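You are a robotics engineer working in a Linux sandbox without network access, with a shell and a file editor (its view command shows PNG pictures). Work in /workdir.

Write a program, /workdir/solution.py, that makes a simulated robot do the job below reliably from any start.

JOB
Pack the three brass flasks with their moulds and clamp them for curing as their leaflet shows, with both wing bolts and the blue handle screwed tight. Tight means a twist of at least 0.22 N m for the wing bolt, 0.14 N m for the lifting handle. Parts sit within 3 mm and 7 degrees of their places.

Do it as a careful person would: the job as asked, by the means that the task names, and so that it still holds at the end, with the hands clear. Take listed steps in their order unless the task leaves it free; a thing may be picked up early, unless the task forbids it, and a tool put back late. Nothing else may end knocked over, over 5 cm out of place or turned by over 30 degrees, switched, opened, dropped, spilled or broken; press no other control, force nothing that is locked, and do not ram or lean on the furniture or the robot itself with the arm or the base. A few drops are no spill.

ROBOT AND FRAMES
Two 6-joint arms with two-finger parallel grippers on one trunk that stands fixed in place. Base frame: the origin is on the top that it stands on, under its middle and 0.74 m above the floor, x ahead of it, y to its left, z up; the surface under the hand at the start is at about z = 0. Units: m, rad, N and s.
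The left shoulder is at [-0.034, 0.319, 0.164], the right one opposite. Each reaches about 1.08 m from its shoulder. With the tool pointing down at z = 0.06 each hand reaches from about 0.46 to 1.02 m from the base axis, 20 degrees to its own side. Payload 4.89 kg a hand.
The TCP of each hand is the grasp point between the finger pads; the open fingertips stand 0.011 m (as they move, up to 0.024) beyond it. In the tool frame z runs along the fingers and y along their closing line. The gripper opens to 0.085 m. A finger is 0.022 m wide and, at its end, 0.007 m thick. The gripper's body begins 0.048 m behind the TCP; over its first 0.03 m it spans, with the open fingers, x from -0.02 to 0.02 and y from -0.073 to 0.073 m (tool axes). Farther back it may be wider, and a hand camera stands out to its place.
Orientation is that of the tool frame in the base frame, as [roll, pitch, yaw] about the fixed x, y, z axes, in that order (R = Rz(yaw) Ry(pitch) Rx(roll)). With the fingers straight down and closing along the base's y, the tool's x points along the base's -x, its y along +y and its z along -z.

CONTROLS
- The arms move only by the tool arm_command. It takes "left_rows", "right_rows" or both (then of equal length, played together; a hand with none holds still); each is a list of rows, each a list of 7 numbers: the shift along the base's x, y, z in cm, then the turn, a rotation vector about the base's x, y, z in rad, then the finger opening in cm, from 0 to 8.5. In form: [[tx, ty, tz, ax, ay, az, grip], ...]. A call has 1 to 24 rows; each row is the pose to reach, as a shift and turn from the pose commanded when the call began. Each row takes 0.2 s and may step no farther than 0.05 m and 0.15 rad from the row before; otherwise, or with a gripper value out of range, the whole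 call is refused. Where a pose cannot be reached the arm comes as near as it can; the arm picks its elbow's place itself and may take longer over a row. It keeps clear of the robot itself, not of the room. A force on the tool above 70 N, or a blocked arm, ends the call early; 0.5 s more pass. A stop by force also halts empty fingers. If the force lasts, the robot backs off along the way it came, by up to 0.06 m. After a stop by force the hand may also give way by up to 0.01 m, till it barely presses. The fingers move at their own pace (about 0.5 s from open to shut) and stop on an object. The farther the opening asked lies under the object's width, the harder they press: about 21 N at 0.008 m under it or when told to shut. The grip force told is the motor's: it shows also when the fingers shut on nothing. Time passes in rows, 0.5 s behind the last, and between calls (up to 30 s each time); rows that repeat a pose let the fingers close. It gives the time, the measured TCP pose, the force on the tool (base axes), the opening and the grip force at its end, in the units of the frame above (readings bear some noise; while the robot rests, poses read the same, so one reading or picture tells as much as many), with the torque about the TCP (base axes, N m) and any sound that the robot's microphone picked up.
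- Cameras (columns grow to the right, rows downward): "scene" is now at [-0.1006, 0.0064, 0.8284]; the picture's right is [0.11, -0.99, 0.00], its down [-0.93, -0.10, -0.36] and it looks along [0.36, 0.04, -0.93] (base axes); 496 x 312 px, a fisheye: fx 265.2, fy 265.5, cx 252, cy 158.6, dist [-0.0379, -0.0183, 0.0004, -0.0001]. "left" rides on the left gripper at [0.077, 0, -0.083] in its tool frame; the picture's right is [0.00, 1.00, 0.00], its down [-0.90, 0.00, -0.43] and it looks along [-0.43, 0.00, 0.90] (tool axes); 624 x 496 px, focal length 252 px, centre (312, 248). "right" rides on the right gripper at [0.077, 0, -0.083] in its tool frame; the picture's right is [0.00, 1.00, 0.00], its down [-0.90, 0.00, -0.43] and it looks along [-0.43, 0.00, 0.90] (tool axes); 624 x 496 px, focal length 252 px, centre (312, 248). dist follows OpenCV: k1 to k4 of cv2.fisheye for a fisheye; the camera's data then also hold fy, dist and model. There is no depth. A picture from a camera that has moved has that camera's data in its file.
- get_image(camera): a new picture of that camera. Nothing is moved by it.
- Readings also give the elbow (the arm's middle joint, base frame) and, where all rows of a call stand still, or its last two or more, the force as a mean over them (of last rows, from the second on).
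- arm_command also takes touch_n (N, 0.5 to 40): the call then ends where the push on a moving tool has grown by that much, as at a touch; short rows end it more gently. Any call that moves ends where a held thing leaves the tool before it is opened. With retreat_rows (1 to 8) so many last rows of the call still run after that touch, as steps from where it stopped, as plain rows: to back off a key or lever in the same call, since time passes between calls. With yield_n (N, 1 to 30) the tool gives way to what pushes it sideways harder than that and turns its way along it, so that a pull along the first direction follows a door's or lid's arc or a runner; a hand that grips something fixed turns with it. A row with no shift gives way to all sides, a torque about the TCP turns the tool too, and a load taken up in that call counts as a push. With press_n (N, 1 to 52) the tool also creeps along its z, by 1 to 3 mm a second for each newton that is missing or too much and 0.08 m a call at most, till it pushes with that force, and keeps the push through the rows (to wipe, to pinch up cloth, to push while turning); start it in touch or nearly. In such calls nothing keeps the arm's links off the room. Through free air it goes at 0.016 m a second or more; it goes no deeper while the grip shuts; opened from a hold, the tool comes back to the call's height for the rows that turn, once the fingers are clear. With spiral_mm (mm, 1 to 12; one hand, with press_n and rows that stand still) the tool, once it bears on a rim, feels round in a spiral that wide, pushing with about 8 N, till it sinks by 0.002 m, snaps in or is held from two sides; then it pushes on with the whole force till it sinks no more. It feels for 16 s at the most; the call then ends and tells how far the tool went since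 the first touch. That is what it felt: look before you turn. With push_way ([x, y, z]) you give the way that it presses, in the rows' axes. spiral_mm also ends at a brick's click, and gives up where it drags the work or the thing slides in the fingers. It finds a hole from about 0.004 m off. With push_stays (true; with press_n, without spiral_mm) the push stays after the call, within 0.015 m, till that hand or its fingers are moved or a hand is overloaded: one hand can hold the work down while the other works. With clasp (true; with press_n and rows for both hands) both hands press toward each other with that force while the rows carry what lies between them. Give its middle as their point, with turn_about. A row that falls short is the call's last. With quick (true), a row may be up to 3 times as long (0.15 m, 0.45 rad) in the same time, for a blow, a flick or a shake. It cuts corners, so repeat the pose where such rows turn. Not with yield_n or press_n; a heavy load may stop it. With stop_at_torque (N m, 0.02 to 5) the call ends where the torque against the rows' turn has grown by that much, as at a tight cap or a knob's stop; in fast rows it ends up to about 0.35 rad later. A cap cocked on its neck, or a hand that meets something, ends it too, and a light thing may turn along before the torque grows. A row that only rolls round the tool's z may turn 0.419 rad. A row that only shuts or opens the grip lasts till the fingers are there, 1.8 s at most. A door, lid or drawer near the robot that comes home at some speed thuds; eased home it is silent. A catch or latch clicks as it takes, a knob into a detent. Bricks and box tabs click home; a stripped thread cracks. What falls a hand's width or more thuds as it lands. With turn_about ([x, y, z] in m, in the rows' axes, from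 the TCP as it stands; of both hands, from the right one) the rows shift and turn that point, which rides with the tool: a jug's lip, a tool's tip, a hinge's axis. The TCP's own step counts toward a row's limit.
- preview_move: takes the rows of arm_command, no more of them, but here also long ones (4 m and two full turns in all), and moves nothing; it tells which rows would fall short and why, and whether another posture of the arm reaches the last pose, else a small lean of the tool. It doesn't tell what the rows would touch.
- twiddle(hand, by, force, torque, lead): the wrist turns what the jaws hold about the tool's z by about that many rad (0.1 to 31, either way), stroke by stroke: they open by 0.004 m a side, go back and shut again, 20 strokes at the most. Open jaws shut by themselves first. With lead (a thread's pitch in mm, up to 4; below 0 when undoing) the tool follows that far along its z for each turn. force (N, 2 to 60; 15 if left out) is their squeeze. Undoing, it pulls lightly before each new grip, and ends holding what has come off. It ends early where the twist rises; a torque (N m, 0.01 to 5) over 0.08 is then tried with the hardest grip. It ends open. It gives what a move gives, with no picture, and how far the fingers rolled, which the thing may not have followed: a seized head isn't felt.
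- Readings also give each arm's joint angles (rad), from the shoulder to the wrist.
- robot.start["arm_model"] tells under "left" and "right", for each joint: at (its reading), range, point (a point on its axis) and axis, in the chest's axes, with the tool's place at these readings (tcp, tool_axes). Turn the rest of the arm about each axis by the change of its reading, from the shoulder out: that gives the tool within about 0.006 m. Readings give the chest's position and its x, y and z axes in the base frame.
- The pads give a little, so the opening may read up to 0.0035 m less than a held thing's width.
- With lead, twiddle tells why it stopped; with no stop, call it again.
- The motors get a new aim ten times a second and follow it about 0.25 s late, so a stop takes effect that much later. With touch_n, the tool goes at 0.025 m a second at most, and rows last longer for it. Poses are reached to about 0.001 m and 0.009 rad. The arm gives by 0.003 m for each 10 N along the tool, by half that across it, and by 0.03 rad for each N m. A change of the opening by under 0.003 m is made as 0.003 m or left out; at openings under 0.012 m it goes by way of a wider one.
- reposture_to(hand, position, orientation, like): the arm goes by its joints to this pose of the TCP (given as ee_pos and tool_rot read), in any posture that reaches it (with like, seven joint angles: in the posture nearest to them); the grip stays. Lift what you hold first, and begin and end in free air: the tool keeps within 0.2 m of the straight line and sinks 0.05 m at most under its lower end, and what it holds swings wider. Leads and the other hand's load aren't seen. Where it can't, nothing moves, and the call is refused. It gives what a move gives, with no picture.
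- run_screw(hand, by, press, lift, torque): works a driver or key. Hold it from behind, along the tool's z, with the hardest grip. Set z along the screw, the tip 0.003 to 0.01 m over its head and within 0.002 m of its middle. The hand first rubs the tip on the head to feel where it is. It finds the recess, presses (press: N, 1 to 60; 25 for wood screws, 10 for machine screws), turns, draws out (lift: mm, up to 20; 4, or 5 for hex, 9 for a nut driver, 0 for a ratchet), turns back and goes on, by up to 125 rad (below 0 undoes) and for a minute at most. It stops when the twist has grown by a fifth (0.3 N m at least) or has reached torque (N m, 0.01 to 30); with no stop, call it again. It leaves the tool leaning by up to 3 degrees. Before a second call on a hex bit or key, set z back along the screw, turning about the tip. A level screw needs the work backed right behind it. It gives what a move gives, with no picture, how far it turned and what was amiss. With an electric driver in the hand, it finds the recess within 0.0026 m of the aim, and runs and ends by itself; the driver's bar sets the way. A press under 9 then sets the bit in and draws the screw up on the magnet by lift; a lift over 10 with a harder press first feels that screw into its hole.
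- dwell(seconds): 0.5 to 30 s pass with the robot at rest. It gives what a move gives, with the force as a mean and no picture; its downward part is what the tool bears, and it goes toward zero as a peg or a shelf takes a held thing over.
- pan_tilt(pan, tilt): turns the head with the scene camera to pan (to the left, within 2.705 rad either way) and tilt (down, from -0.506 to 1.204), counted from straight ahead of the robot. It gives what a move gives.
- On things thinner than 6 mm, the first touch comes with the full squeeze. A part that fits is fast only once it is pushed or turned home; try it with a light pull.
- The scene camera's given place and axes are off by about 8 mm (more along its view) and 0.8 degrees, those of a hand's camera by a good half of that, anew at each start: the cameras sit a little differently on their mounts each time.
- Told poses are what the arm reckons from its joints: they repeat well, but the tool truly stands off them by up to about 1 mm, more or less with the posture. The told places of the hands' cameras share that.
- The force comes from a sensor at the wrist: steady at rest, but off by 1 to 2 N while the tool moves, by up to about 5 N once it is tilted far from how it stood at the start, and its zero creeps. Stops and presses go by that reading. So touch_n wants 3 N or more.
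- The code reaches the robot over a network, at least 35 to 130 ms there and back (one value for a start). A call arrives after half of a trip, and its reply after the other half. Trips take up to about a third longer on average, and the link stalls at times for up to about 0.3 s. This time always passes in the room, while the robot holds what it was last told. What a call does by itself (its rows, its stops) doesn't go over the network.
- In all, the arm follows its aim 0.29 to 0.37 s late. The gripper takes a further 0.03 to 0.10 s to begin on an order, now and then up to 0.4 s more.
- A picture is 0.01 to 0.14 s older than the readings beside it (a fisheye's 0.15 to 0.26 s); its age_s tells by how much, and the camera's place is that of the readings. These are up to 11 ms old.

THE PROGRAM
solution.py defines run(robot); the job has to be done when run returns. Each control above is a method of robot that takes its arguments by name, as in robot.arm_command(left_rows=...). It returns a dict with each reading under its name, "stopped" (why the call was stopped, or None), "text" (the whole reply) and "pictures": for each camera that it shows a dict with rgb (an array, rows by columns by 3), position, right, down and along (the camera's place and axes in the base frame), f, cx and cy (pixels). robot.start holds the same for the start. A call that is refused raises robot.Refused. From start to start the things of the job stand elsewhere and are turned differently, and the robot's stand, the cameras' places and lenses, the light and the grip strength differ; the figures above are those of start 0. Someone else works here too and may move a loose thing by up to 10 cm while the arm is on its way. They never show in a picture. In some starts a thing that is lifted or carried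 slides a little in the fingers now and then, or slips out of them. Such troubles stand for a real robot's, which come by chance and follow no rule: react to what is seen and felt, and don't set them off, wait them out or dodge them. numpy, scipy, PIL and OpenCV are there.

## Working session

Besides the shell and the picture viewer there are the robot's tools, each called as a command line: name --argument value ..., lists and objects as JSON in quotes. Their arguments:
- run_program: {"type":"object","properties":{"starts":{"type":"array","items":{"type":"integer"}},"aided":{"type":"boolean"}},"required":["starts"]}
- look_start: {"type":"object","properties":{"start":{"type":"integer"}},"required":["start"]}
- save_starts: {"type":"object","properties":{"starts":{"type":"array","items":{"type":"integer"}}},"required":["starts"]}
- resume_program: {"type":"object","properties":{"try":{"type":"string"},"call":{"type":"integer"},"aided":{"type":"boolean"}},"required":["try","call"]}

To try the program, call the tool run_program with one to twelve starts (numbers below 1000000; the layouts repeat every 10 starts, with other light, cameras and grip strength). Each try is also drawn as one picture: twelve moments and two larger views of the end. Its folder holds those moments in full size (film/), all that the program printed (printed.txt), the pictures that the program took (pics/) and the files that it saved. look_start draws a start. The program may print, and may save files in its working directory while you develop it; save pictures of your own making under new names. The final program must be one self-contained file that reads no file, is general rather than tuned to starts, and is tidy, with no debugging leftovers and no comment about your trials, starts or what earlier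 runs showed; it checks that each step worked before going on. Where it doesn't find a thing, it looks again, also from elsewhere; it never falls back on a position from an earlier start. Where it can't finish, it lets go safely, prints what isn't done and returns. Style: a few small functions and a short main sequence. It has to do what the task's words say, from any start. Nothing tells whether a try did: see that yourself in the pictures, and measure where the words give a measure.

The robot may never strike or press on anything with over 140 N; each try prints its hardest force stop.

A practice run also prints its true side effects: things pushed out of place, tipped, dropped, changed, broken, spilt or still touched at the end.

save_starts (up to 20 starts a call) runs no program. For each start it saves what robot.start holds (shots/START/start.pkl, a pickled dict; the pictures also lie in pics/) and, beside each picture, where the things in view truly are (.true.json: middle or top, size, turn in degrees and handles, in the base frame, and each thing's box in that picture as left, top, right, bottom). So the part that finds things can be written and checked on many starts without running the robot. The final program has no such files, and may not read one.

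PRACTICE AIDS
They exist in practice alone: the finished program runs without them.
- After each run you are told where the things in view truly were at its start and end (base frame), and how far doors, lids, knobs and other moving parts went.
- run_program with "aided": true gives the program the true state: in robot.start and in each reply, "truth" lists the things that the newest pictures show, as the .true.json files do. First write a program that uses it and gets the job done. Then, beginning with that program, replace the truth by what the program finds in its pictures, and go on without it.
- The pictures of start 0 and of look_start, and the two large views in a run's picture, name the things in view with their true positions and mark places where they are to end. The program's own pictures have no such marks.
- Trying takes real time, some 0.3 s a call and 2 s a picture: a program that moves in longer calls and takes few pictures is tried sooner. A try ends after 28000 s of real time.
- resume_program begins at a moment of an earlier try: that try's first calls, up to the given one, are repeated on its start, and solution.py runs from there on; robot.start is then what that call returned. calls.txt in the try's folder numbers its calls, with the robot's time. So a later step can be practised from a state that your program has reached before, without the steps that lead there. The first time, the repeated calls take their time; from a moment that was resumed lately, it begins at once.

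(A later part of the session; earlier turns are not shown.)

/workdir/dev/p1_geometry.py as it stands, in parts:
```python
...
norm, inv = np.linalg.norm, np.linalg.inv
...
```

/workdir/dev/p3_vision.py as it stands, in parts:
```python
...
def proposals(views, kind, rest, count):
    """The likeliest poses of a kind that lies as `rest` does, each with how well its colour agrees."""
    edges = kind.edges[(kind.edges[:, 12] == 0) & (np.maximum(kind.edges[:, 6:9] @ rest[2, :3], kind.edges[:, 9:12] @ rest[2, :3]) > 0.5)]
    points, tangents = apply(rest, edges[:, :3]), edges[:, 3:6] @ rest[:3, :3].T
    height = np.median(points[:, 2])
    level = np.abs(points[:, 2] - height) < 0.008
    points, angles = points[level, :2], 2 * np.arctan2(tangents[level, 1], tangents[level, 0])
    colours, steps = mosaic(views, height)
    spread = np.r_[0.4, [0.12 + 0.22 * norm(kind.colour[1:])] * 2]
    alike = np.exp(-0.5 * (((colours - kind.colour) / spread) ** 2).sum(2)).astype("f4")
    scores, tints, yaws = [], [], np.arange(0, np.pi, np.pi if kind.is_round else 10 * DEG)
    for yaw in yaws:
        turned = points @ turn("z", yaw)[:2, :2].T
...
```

View /workdir/tmp/a.png

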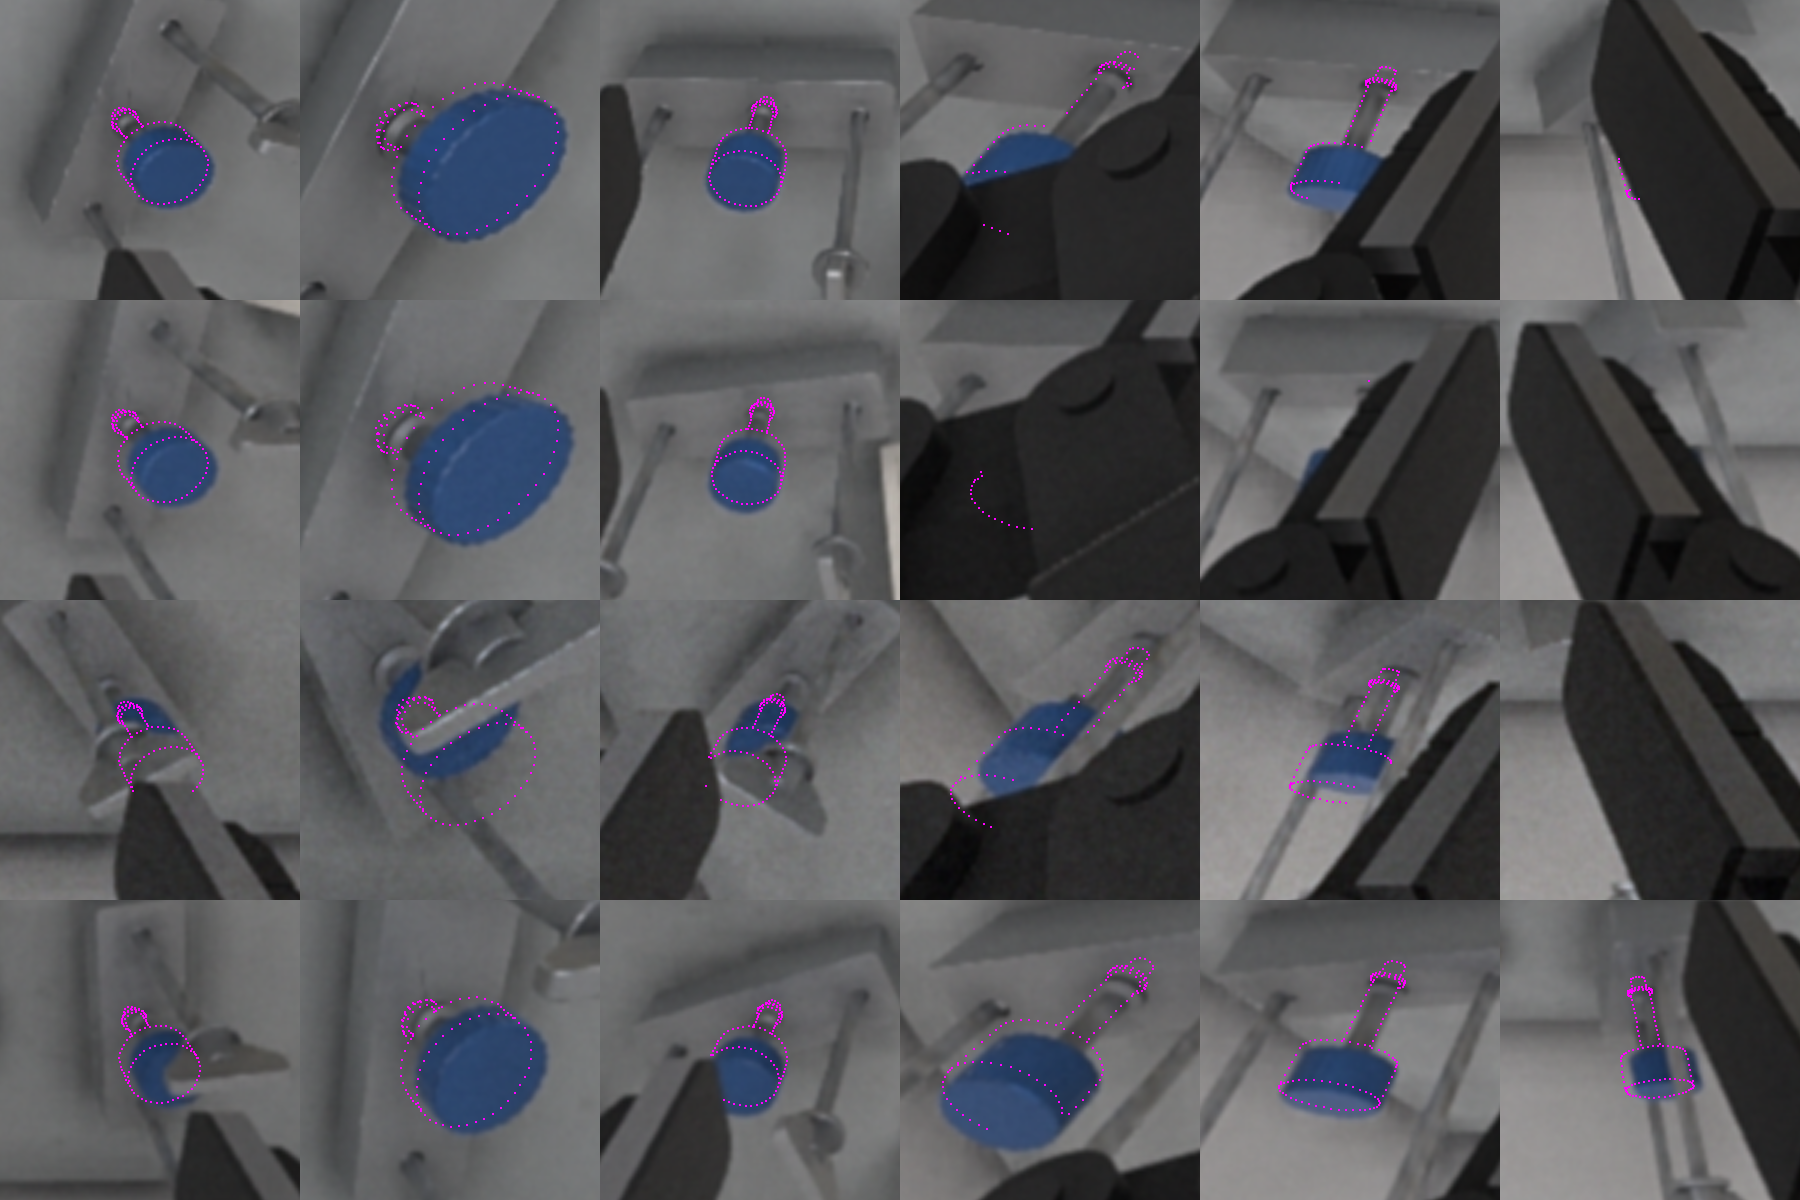

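View /workdir/tmp/b.png

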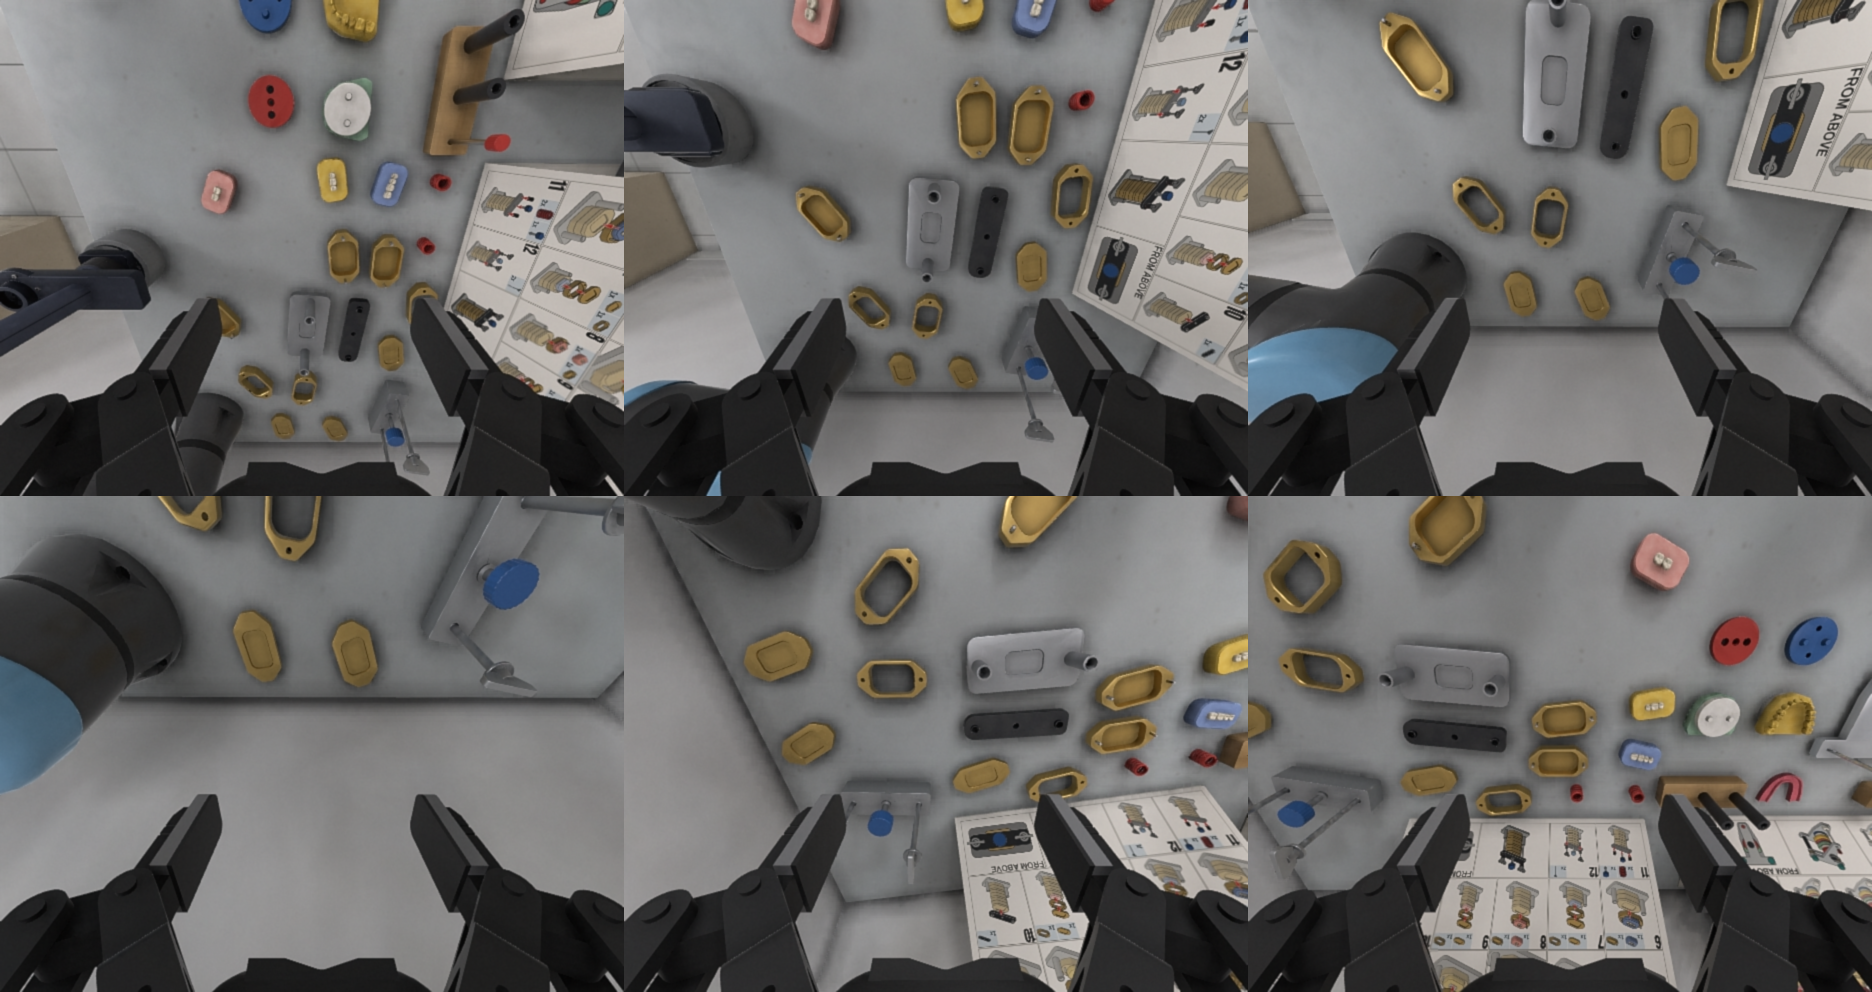

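```bash
cd /workdir/dev; python3 - <<'E'
s=open('p3_vision.py').read()
s=s.replace("height = np.median(points[:, 2])","height = points[norm(points[:, :2], axis=1).argmax(), 2]")
open('p3_vision.py','w').write(s)
E
timeout 550 python3 t6.py
```

```text
0 17 ['handle 0.71 d999'] rack 0.64 (0.467,-0.372,-101) ['0.69 -1', '0.68 -1'] wall -0.541 board 0.545 0.8 12 s
1 17 ['handle 0.68 d999'] rack 0.55 (0.475,-0.362,-92) ['0.64 -1', '0.63 -1'] wall -0.540 board 0.532 0.8 12 s
2 17 ['handle 0.69 d999'] rack 0.65 (0.462,-0.403,-101) ['0.68 -0', '0.66 -1'] wall -0.541 board 0.533 2.3 13 s
3 17 ['handle 0.77 d999', 'blue mould 0.70 d3', 'yellow mould 0.66 d3', 'pink mould 0.61 d2'] rack 0.66 (0.470,-0.373,-104) ['0.67 -0', '0.71 -0'] wall -0.537 board 0.541 -1.5 12 s
4 17 ['lid 0.72 d2', 'pink mould 0.57 d2', 'handle 0.36 d999'] rack 0.67 (0.444,-0.409,-52) ['0.63 -0', '0.64 0'] wall -0.539 board 0.415 -6.0 12 s
5 17 ['handle 0.67 d999'] rack 0.67 (0.450,-0.361,-56) ['0.65 -0', '0.66 -1'] wall -0.541 board 0.527 0.8 12 s
6 17 ['handle 0.58 d999', 'lid 0.42 d2'] rack 0.57 (0.449,-0.557,-112) ['0.46 -2', '0.61 -1'] wall -0.741 board 0.535 -0.8 12 s
7 17 ['handle 0.64 d999', 'spring 0.51 d2'] rack 0.60 (0.430,-0.399,-81) ['0.55 -0', '0.59 -0'] wall -0.539 board 0.546 -1.5 13 s
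8 17 ['handle 0.72 d999', 'pink mould 0.62 d3', 'yellow mould 0.55 d2', 'spring 0.50 d1'] rack 0.54 (0.488,-0.368,-101) ['0.58 -0', '0.63 0'] wall -0.539 board 0.538 0.0 14 s
9 17 ['handle 0.63 d999', 'spring 0.49 d1'] rack 0.60 (0.405,-0.420,-84) ['0.60 -0', '0.65 -1'] wall -0.541 board 0.418 4.5 13 s
```

```bash
cd /workdir; grep sweep runs/006_start0/printed.txt | head -14 | cut -c1-150; grep -E "touch|dz" runs/007_start0/printed.txt | head -10 | cut -c1-220; python3 -c "
import pickle,numpy as np
np.set_printoptions(precision=1,suppress=True)
M=pickle.load(open('tmp/mounts.pkl','rb'))
for s in range(10): print(s,M[s]*1000)"; grep -vE "^turn" runs/011_start0/printed.txt | cut -c1-170 | head -40
```

```text
sweep 0 [-0.7 -0.4 -1.1] [-0.3    -0.3     0.     -2.9999 -0.593   0.2046] [0.967, 0.307, 0.0, 1.595, 1.904, 1.569, -0.604]
sweep 1 [-0.95 -0.4  -1.1 ] [-0.55   -0.4     0.     -2.9999 -0.593   0.2046] [0.967, 0.307, 0.0, 1.595, 1.904, 1.569, -0.604]
sweep 2 [-1.2 -0.4 -1.1] [-0.8    -0.4     0.     -2.9999 -0.593   0.2046] [0.967, 0.307, 0.0, 1.595, 1.904, 1.569, -0.604]
sweep 3 [-0.45 -0.5  -1.4 ] [ 0.15    0.     -0.1    -2.9999 -0.593   0.2046] [0.965, 0.309, 0.0, 1.593, 1.904, 1.569, -0.606]
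sweep 4 [-0.7 -0.5 -1.3] [-0.1     0.      0.     -2.9999 -0.593   0.2046] [0.965, 0.307, 0.0, 1.593, 1.904, 1.569, -0.606]
sweep 5 [-0.95 -0.5  -1.4 ] [-0.35    0.      0.     -2.9999 -0.593   0.2046] [0.965, 0.307, 0.0, 1.593, 1.904, 1.569, -0.606]
sweep 6 [-1.2 -0.5 -1.4] [-0.6     0.      0.     -2.9999 -0.593   0.2046] [0.965, 0.307, 0.0, 1.593, 1.904, 1.569, -0.606]
sweep 7 [-0.45 -0.4  -1.2 ] [ 0.05    0.     -0.2    -2.9999 -0.593   0.2046] [0.965, 0.309, 0.0, 1.593, 1.904, 1.569, -0.607]
sweep 8 [-0.7 -0.4 -1.2] [-0.2     0.     -0.2    -2.9999 -0.593   0.2046] [0.965, 0.309, 0.0, 1.593, 1.904, 1.569, -0.607]
sweep 9 [-0.95 -0.4  -1.2 ] [-0.45    0.     -0.2    -2.9999 -0.593   0.2046] [0.965, 0.309, 0.0, 1.593, 1.904, 1.569, -0.607]
sweep 10 [-1.2 -0.4 -1.2] [-0.7     0.     -0.2    -2.9999 -0.593   0.2046] [0.965, 0.309, 0.0, 1.593, 1.904, 1.569, -0.607]
sweep 11 [-0.65 -0.2  -1.3 ] [-0.15    0.     -0.3    -2.9999 -0.593   0.2046] [0.963, 0.309, 0.0, 1.592, 1.904, 1.569, -0.607]
sweep 12 [-1.  -0.2 -1.3] [-0.6     0.     -0.3    -2.9999 -0.593   0.2046] [0.963, 0.309, 0.0, 1.592, 1.904, 1.569, -0.607]
sweep 13 [-1.25 -0.2  -1.3 ] [-0.85    0.     -0.3    -2.9999 -0.593   0.2046] [0.963, 0.309, 0.0, 1.592, 1.904, 1.569, -0.607]
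touch    [ 0.2886 -0.143   0.0379] F [-0.3 -0.2 -2.1] w 0.0480 g 20.5 stopped in row 1 (left hand): the force on the tool changed by as much as was asked; the commanded pose now lies on the row's line, as far along as th
    dz 0.4234913012957503
touch    [ 0.2889 -0.1436  0.0541] F [-0.2  0.3  0.8] w 0.0384 g 21.1 stopped in row 1 (left hand): the force on the tool changed by as much as was asked; the commanded pose now lies on the row's line, as far along as th
    dz 1.2559313803157806
touch    [ 0.289  -0.1429  0.0546] F [ 0.  -0.6 -2. ] w 0.0480 g 20.2 stopped in row 1 (left hand): the force on the tool changed by as much as was asked; the commanded pose now lies on the row's line, as far along as th
    dz 1.1234913012957495
touch    [ 0.2884 -0.1433  0.0705] F [-0.3 -0.2 -1.9] w 0.0480 g 20.7 stopped in row 1 (left hand): the force on the tool changed by as much as was asked; the commanded pose now lies on the row's line, as far along as th
    dz 2.0234913012957407
touch    [ 0.289  -0.143   0.0811] F [-0.2 -0.2 -1.8] w 0.0480 g 20.4 stopped in row 1 (left hand): the force on the tool changed by as much as was asked; the commanded pose now lies on the row's line, as far along as th
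    dz 2.623491301295744
0 [-1.7  0.4  5.7  4.2  1.9 -1.3  1. ]
1 [ 0.2 -2.  -2.7 -3.9 -2.   0.8  1.9]
2 [-2.1  2.  -5.1 -0.4 -1.4  0.2  0.6]
3 [ -2.5   2.3   5.2  -3.6  10.7 -10.8   1.5]
4 [ 2.9 -3.8 11.  -1.1 -7.2  1.9  1.5]
5 [ 1.7  1.6  5.3 -8.9 -1.1 -3.7  1.2]
6 [-0.5  2.5 -5.3  0.1 -5.4  3.4  1.3]
7 [-1.1 -2.9 -2.  -2.7  4.1  9.8  0.9]
8 [ 1.7  4.4 -3.6  1.1  2.3 -1.7  0.1]
9 [ 3.9 -3.3 -1.3 -0.5  4.2 -1.2  1.5]
grip   t 338.2 yaw 78.9 z 0.1695 F [ 0.3 -0.3  0.8] Tz 0.020 w 0.0439 g 17.6  
    truth [('plate', [0.289, -0.142, 0.151], -95.0, 0), ('andle', [0.289, -0.142, 0.181], -95.0, 0), (' bolt', [0.294, -0.084, 0.267], -5.0, 1)]
touch  t 351.4 yaw 84.8 z 0.2221 F [-0.2  0.   0.9] Tz 0.000 w 0.0439 g 17.6 stopped in row 4 (left hand): the force on the tool cha 
dz -0.1231579406058532
    truth [(' bolt', [0.293, -0.083, 0.135], -5.0, 0), ('plate', [0.288, -0.142, 0.151], -96.0, 0), ('andle', [0.288, -0.142, 0.181], -96.0, 0)]
grip   t 362.3 yaw 79.2 z 0.1686 F [-0.3 -0.8  2.4] Tz 0.040 w 0.0439 g 16.7  
    truth [(' bolt', [0.293, -0.083, 0.135], -5.0, 0), ('plate', [0.288, -0.142, 0.151], -96.0, 0), ('andle', [0.288, -0.142, 0.181], -96.0, 0), (' bolt', [0.284, -0.203,
touch  t 375.3 yaw 85.0 z 0.2222 F [-0.1 -0.1  2.2] Tz 0.060 w 0.0439 g 17.1 stopped in row 4 (left hand): the force on the tool cha 
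dz -0.12171562254121127
    truth [(' bolt', [0.294, -0.083, 0.135], -5.0, 0), (' bolt', [0.284, -0.202, 0.135], -6.0, 0), ('plate', [0.289, -0.142, 0.151], -95.0, 0), ('andle', [0.289, -0.142, 
== bolt 1
    truth [(' bolt', [0.282, -0.203, 0.128], -49.0, 0), (' bolt', [0.295, -0.084, 0.135], -6.0, 0), ('plate', [0.288, -0.143, 0.151], -96.0, 0), ('andle', [0.288, -0.143,
step   t 491.2 yaw 38.6 z 0.2151 F [-0.7  0.4  0.7] Tz 0.160 w 0.0439 g 20.4  
step   t 492.2 yaw 34.5 z 0.2151 F [-0.4 -0.3  0.3] Tz 0.160 w 0.0439 g 20.7  
step   t 493.1 yaw 30.6 z 0.2150 F [-0.9 -0.1  0.9] Tz 0.170 w 0.0439 g 20.4  
step   t 494.0 yaw 26.5 z 0.2150 F [-0.1  0.   1.1] Tz 0.180 w 0.0439 g 20.8  
step   t 495.0 yaw 22.5 z 0.2150 F [-0.7 -0.3  0.9] Tz 0.180 w 0.0439 g 20.7  
step   t 495.9 yaw 18.5 z 0.2150 F [-0.5  0.1  0.7] Tz 0.190 w 0.0439 g 20.6  
step   t 496.9 yaw 14.5 z 0.2150 F [-0.3  0.1  0.7] Tz 0.190 w 0.0439 g 20.2  
step   t 497.8 yaw 10.6 z 0.2150 F [-1.  -0.3  1.1] Tz 0.210 w 0.0439 g 20.0  
step   t 498.8 yaw 6.6 z 0.2150 F [ 0.1 -1.2 -0.2] Tz 0.210 w 0.0439 g 20.6  
step   t 499.7 yaw 2.6 z 0.2149 F [-0.5 -0.3  0.2] Tz 0.230 w 0.0439 g 21.1  
step   t 500.6 yaw -1.6 z 0.2149 F [ 0.1 -0.6  0.2] Tz 0.220 w 0.0439 g 20.5  
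step   t 501.6 yaw -5.4 z 0.2149 F [-0.2 -0.4  0.3] Tz 0.210 w 0.0439 g 20.2  
step   t 502.5 yaw -9.4 z 0.2149 F [ 0.  -0.3  0.5] Tz 0.240 w 0.0439 g 20.7  
step   t 503.5 yaw -13.4 z 0.2149 F [ 0.  -0.8  0.4] Tz 0.250 w 0.0439 g 19.9  
    truth [(' bolt', [0.282, -0.203, 0.127], -103.0, 0), (' bolt', [0.295, -0.084, 0.135], -6.0, 0), ('plate', [0.288, -0.144, 0.151], -96.0, 1), ('andle', [0.288, -0.144
== bolt -1
    truth [(' bolt', [0.282, -0.203, 0.127], -101.0, 0), (' bolt', [0.292, -0.083, 0.128], 93.0, 0), ('plate', [0.287, -0.143, 0.151], -95.0, 0), ('andle', [0.287, -0.143
step   t 614.6 yaw 0.0 z 0.2157 F [-0.2  0.1  0.1] Tz 0.040 w 0.0439 g 19.8  
step   t 615.6 yaw -4.1 z 0.2157 F [-0.2  0.2 -0.3] Tz 0.060 w 0.0439 g 20.6  
step   t 616.5 yaw -8.2 z 0.2157 F [-0.1  0.1  0. ] Tz 0.090 w 0.0439 g 21.1  
step   t 617.5 yaw -12.1 z 0.2157 F [ 0.1 -0.2  0.2] Tz 0.080 w 0.0439 g 20.7  
step   t 618.4 yaw -16.1 z 0.2157 F [ 0.3 -0.3  0. ] Tz 0.090 w 0.0439 g 20.4  
step   t 619.4 yaw -20.0 z 0.2157 F [0.3 0.  0.5] Tz 0.100 w 0.0439 g 20.6  
step   t 620.3 yaw -24.0 z 0.2157 F [ 0.  -0.2 -0.4] Tz 0.100 w 0.0439 g 20.3  
step   t 621.2 yaw -28.1 z 0.2156 F [-0.3  3.5  0. ] Tz 0.110 w 0.0439 g 20.5  
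step   t 622.2 yaw -32.1 z 0.2156 F [-0.2  4.   1.1] Tz 0.120 w 0.0439 g 20.6  
step   t 623.1 yaw -36.0 z 0.2156 F [-0.4  4.3  0.9] Tz 0.120 w 0.0439 g 20.2  
step   t 624.1 yaw -40.1 z 0.2155 F [-1.2  3.   0.5] Tz 0.110 w 0.0439 g 20.3  
```

```bash
cd /workdir; cat dev/t3.py; cat dev/t5.py; tail -22 dev/e8.py | cut -c1-260; python3 - <<'E'
import pickle
for s in range(10):
    d=pickle.load(open(f'shots/{s}/start.pkl','rb')); print(s,d['left_ee_pos'],d['left_tool_rot'],d['right_ee_pos'],d['right_tool_rot'],d['left_grip_width'])
E
```

```text
from lib import *
mount=np.array([-1.7,.3,5.6,4,1.8,-1.3,1])*1e-3
A=pickle.load(open('../runs/008_start0/log.pkl','rb')); B=pickle.load(open('../runs/011_start0/log.pkl','rb'))
def vw(L,i): r=L[i][1]; return View(r['pictures']['left'],mount,r['last']['left_grip_width'])
R=shift(.4665,-.3708)@turn('z',-101*DEG)
rack=Thing(RACK,R); h=Thing(HANDLE,R@shift(z=.027)); b=[Thing(BOLT,R@shift(x*MM,0,.005)) for x in RACK_HOLES]
V=[vw(A,13),vw(A,14)]+load_views(0,mount)[2:5]; W=[vw(A,15),vw(B,0),vw(B,5)]
sc=[rack,h,*b]
fit(V+W,[rack],UPRIGHT,sc); fit(V,[h],UPRIGHT,sc); fit(V+W[:2],b,LEANING,sc)
for t in sc: print(t.kind.name,offset(R,t.pose)*1000,t.place,support(V,t,sc))
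def c(v,ts,x,y,s=200): return cv2.resize(draw(v,ts,ts,3)[y*3:(y+s)*3,x*3:(x+s)*3],(630,630),interpolation=cv2.INTER_AREA)
hv=vw(A,17); hh=Thing(HANDLE,shift(.289,-.1425,.152)); fit([hv],[hh],LOOSE); print(hh.place,support([hv],hh))
cv2.imwrite('../tmp/a.png',grid([c(V[0],sc,250,150),c(V[1],sc,210,130,230),c(V[2],sc,340,160),c(V[3],sc,420,0),c(W[2],[rack,b[1]],210,80),c(hv,[hh],210,180)],3))
from lib import *
ims=[]; M={}
for s in range(10):
    mount=np.zeros(7); V=load_views(s,mount)
    A=[th for kind,n in [(UPPER,3),(MOULDS[1],1),(MOULDS[2],1),(PLATE,1),(BASE,1)] for th,_,_ in proposals(V,kind,np.eye(4),n)]
    fit(V,A,UPRIGHT,A,(9,9,7,6,5,4,3,3),mount)
    V2=V+load_views(s,mount,('calib',)); fit(V2,A,UPRIGHT,A,(9,7,6,5,4,3,2,2,2),mount); M[s]=mount
    out=[]
    for th,tint,sc in proposals(V,RACK,np.eye(4),6):
        fit(V2,[th],UPRIGHT,reaches=(5,4,3,2,2)); out.append('%.2f/%.2f/%.2f (%.3f,%.3f,%.0f)'%(sc,tint,support(V2,th),*th.place[:2],heading(th.pose)/DEG))
    print(s,(mount*1000).round(1),out[:4])
    c,_=mosaic(V,0); ims.append(np.clip(128+c[::-1,::-1,0]*150,0,255).astype('u1'))
pickle.dump(M,open('../tmp/mounts.pkl','wb'))
cv2.imwrite('../tmp/a.png',grid(ims[:9],3))
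def roll(L,by,step=0.41,lead=0,**kw):
    n=int(abs(by)/step)+1; P=L.cmd; rows=[[0,0,-lead*100*by*k/n/2/np.pi,0,0,-by*k/n,L.g*100] for k in range(1,n+1)]
    L.last=L.r.arm_command(left_rows=rows,**kw); L.cmd=shift(z=-lead*by/2/np.pi)@P@turn('z',by)
    if L.last['stopped'] or 'press_n' in kw: L.cmd=L.meas()
def run(robot):
    L=A(robot,'left',0.024)
    try:
        tq(L,'start'); roll(L,1.9,lead=.00125,stop_at_torque=0.06); tq(L,'turn')
        for k in range(6):
            L.grip(.043); roll(L,-2.8); roll(L,-2.8); tq(L,'back'); L.grip(.026); tq(L,'grip')
            roll(L,2.8,lead=.00125,stop_at_torque=0.05); tq(L,'turn')
            if L.last['stopped']: break
            roll(L,2.8,lead=.00125,stop_at_torque=0.05); tq(L,'turn')
            if L.last['stopped']: break
        show(pic(L,'snug'))
        L.grip(.043); L.line(shift(*L.cmd[:3,3])@pointing_down(heading(L.cmd)+0.0)); roll(L,-0.5); L.grip(.012); tq(L,'grip')
        L.follow([L.cmd]*4,press_n=40,push_stays=True); L.cmd=L.meas(); tq(L,'press'); print(L.last['text'][-200:])
        for k in range(14):
            roll(L,0.05,press_n=40); tq(L,'step')
            if abs(L.last['left_ft_torque'][2])>0.3: break
        show(pic(L,'tight'))
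    finally: pickle.dump(log,open('log.pkl','wb'))
0 [0.3841, -0.061, 0.3041] [-3.141, 0.002, -3.141] [0.3059, -0.3629, 0.2894] [3.142, 0.0, 3.142] 0.0852
1 [0.3886, -0.021, 0.3708] [3.141, 0.0, -3.14] [0.2812, -0.3819, 0.2836] [-3.142, -0.003, 3.14] 0.0852
2 [0.3855, -0.0499, 0.328] [-3.14, -0.001, -3.14] [0.308, -0.3617, 0.3302] [-3.141, 0.0, 3.139] 0.0852
3 [0.3807, -0.076, 0.3783] [3.14, 0.0, -3.142] [0.2933, -0.3735, 0.3711] [3.141, 0.002, 3.14] 0.0852
4 [0.467, -0.0816, 0.3436] [3.142, -0.002, 3.14] [0.2927, -0.3739, 0.296] [-3.14, -0.002, 3.141] 0.0853
5 [0.5608, -0.0187, 0.333] [-3.141, 0.0, 3.141] [0.2917, -0.3747, 0.3026] [-3.14, 0.0, 3.14] 0.0853
6 [0.561, -0.0066, 0.319] [-3.141, 0.0, -3.141] [0.143, -0.661, 0.3692] [-3.14, -0.002, 3.14] 0.0852
7 [0.3837, -0.0603, 0.2996] [3.142, 0.0, 3.141] [0.3218, -0.3491, 0.2939] [3.141, 0.0, 3.141] 0.0851
8 [0.3875, -0.029, 0.3703] [-3.14, 0.0, -3.142] [0.309, -0.3605, 0.2955] [3.141, 0.002, 3.142] 0.0851
9 [0.4712, -0.0606, 0.2905] [-3.141, 0.0, -3.142] [0.3187, -0.3524, 0.2965] [-3.141, 0.003, 3.139] 0.0853
```

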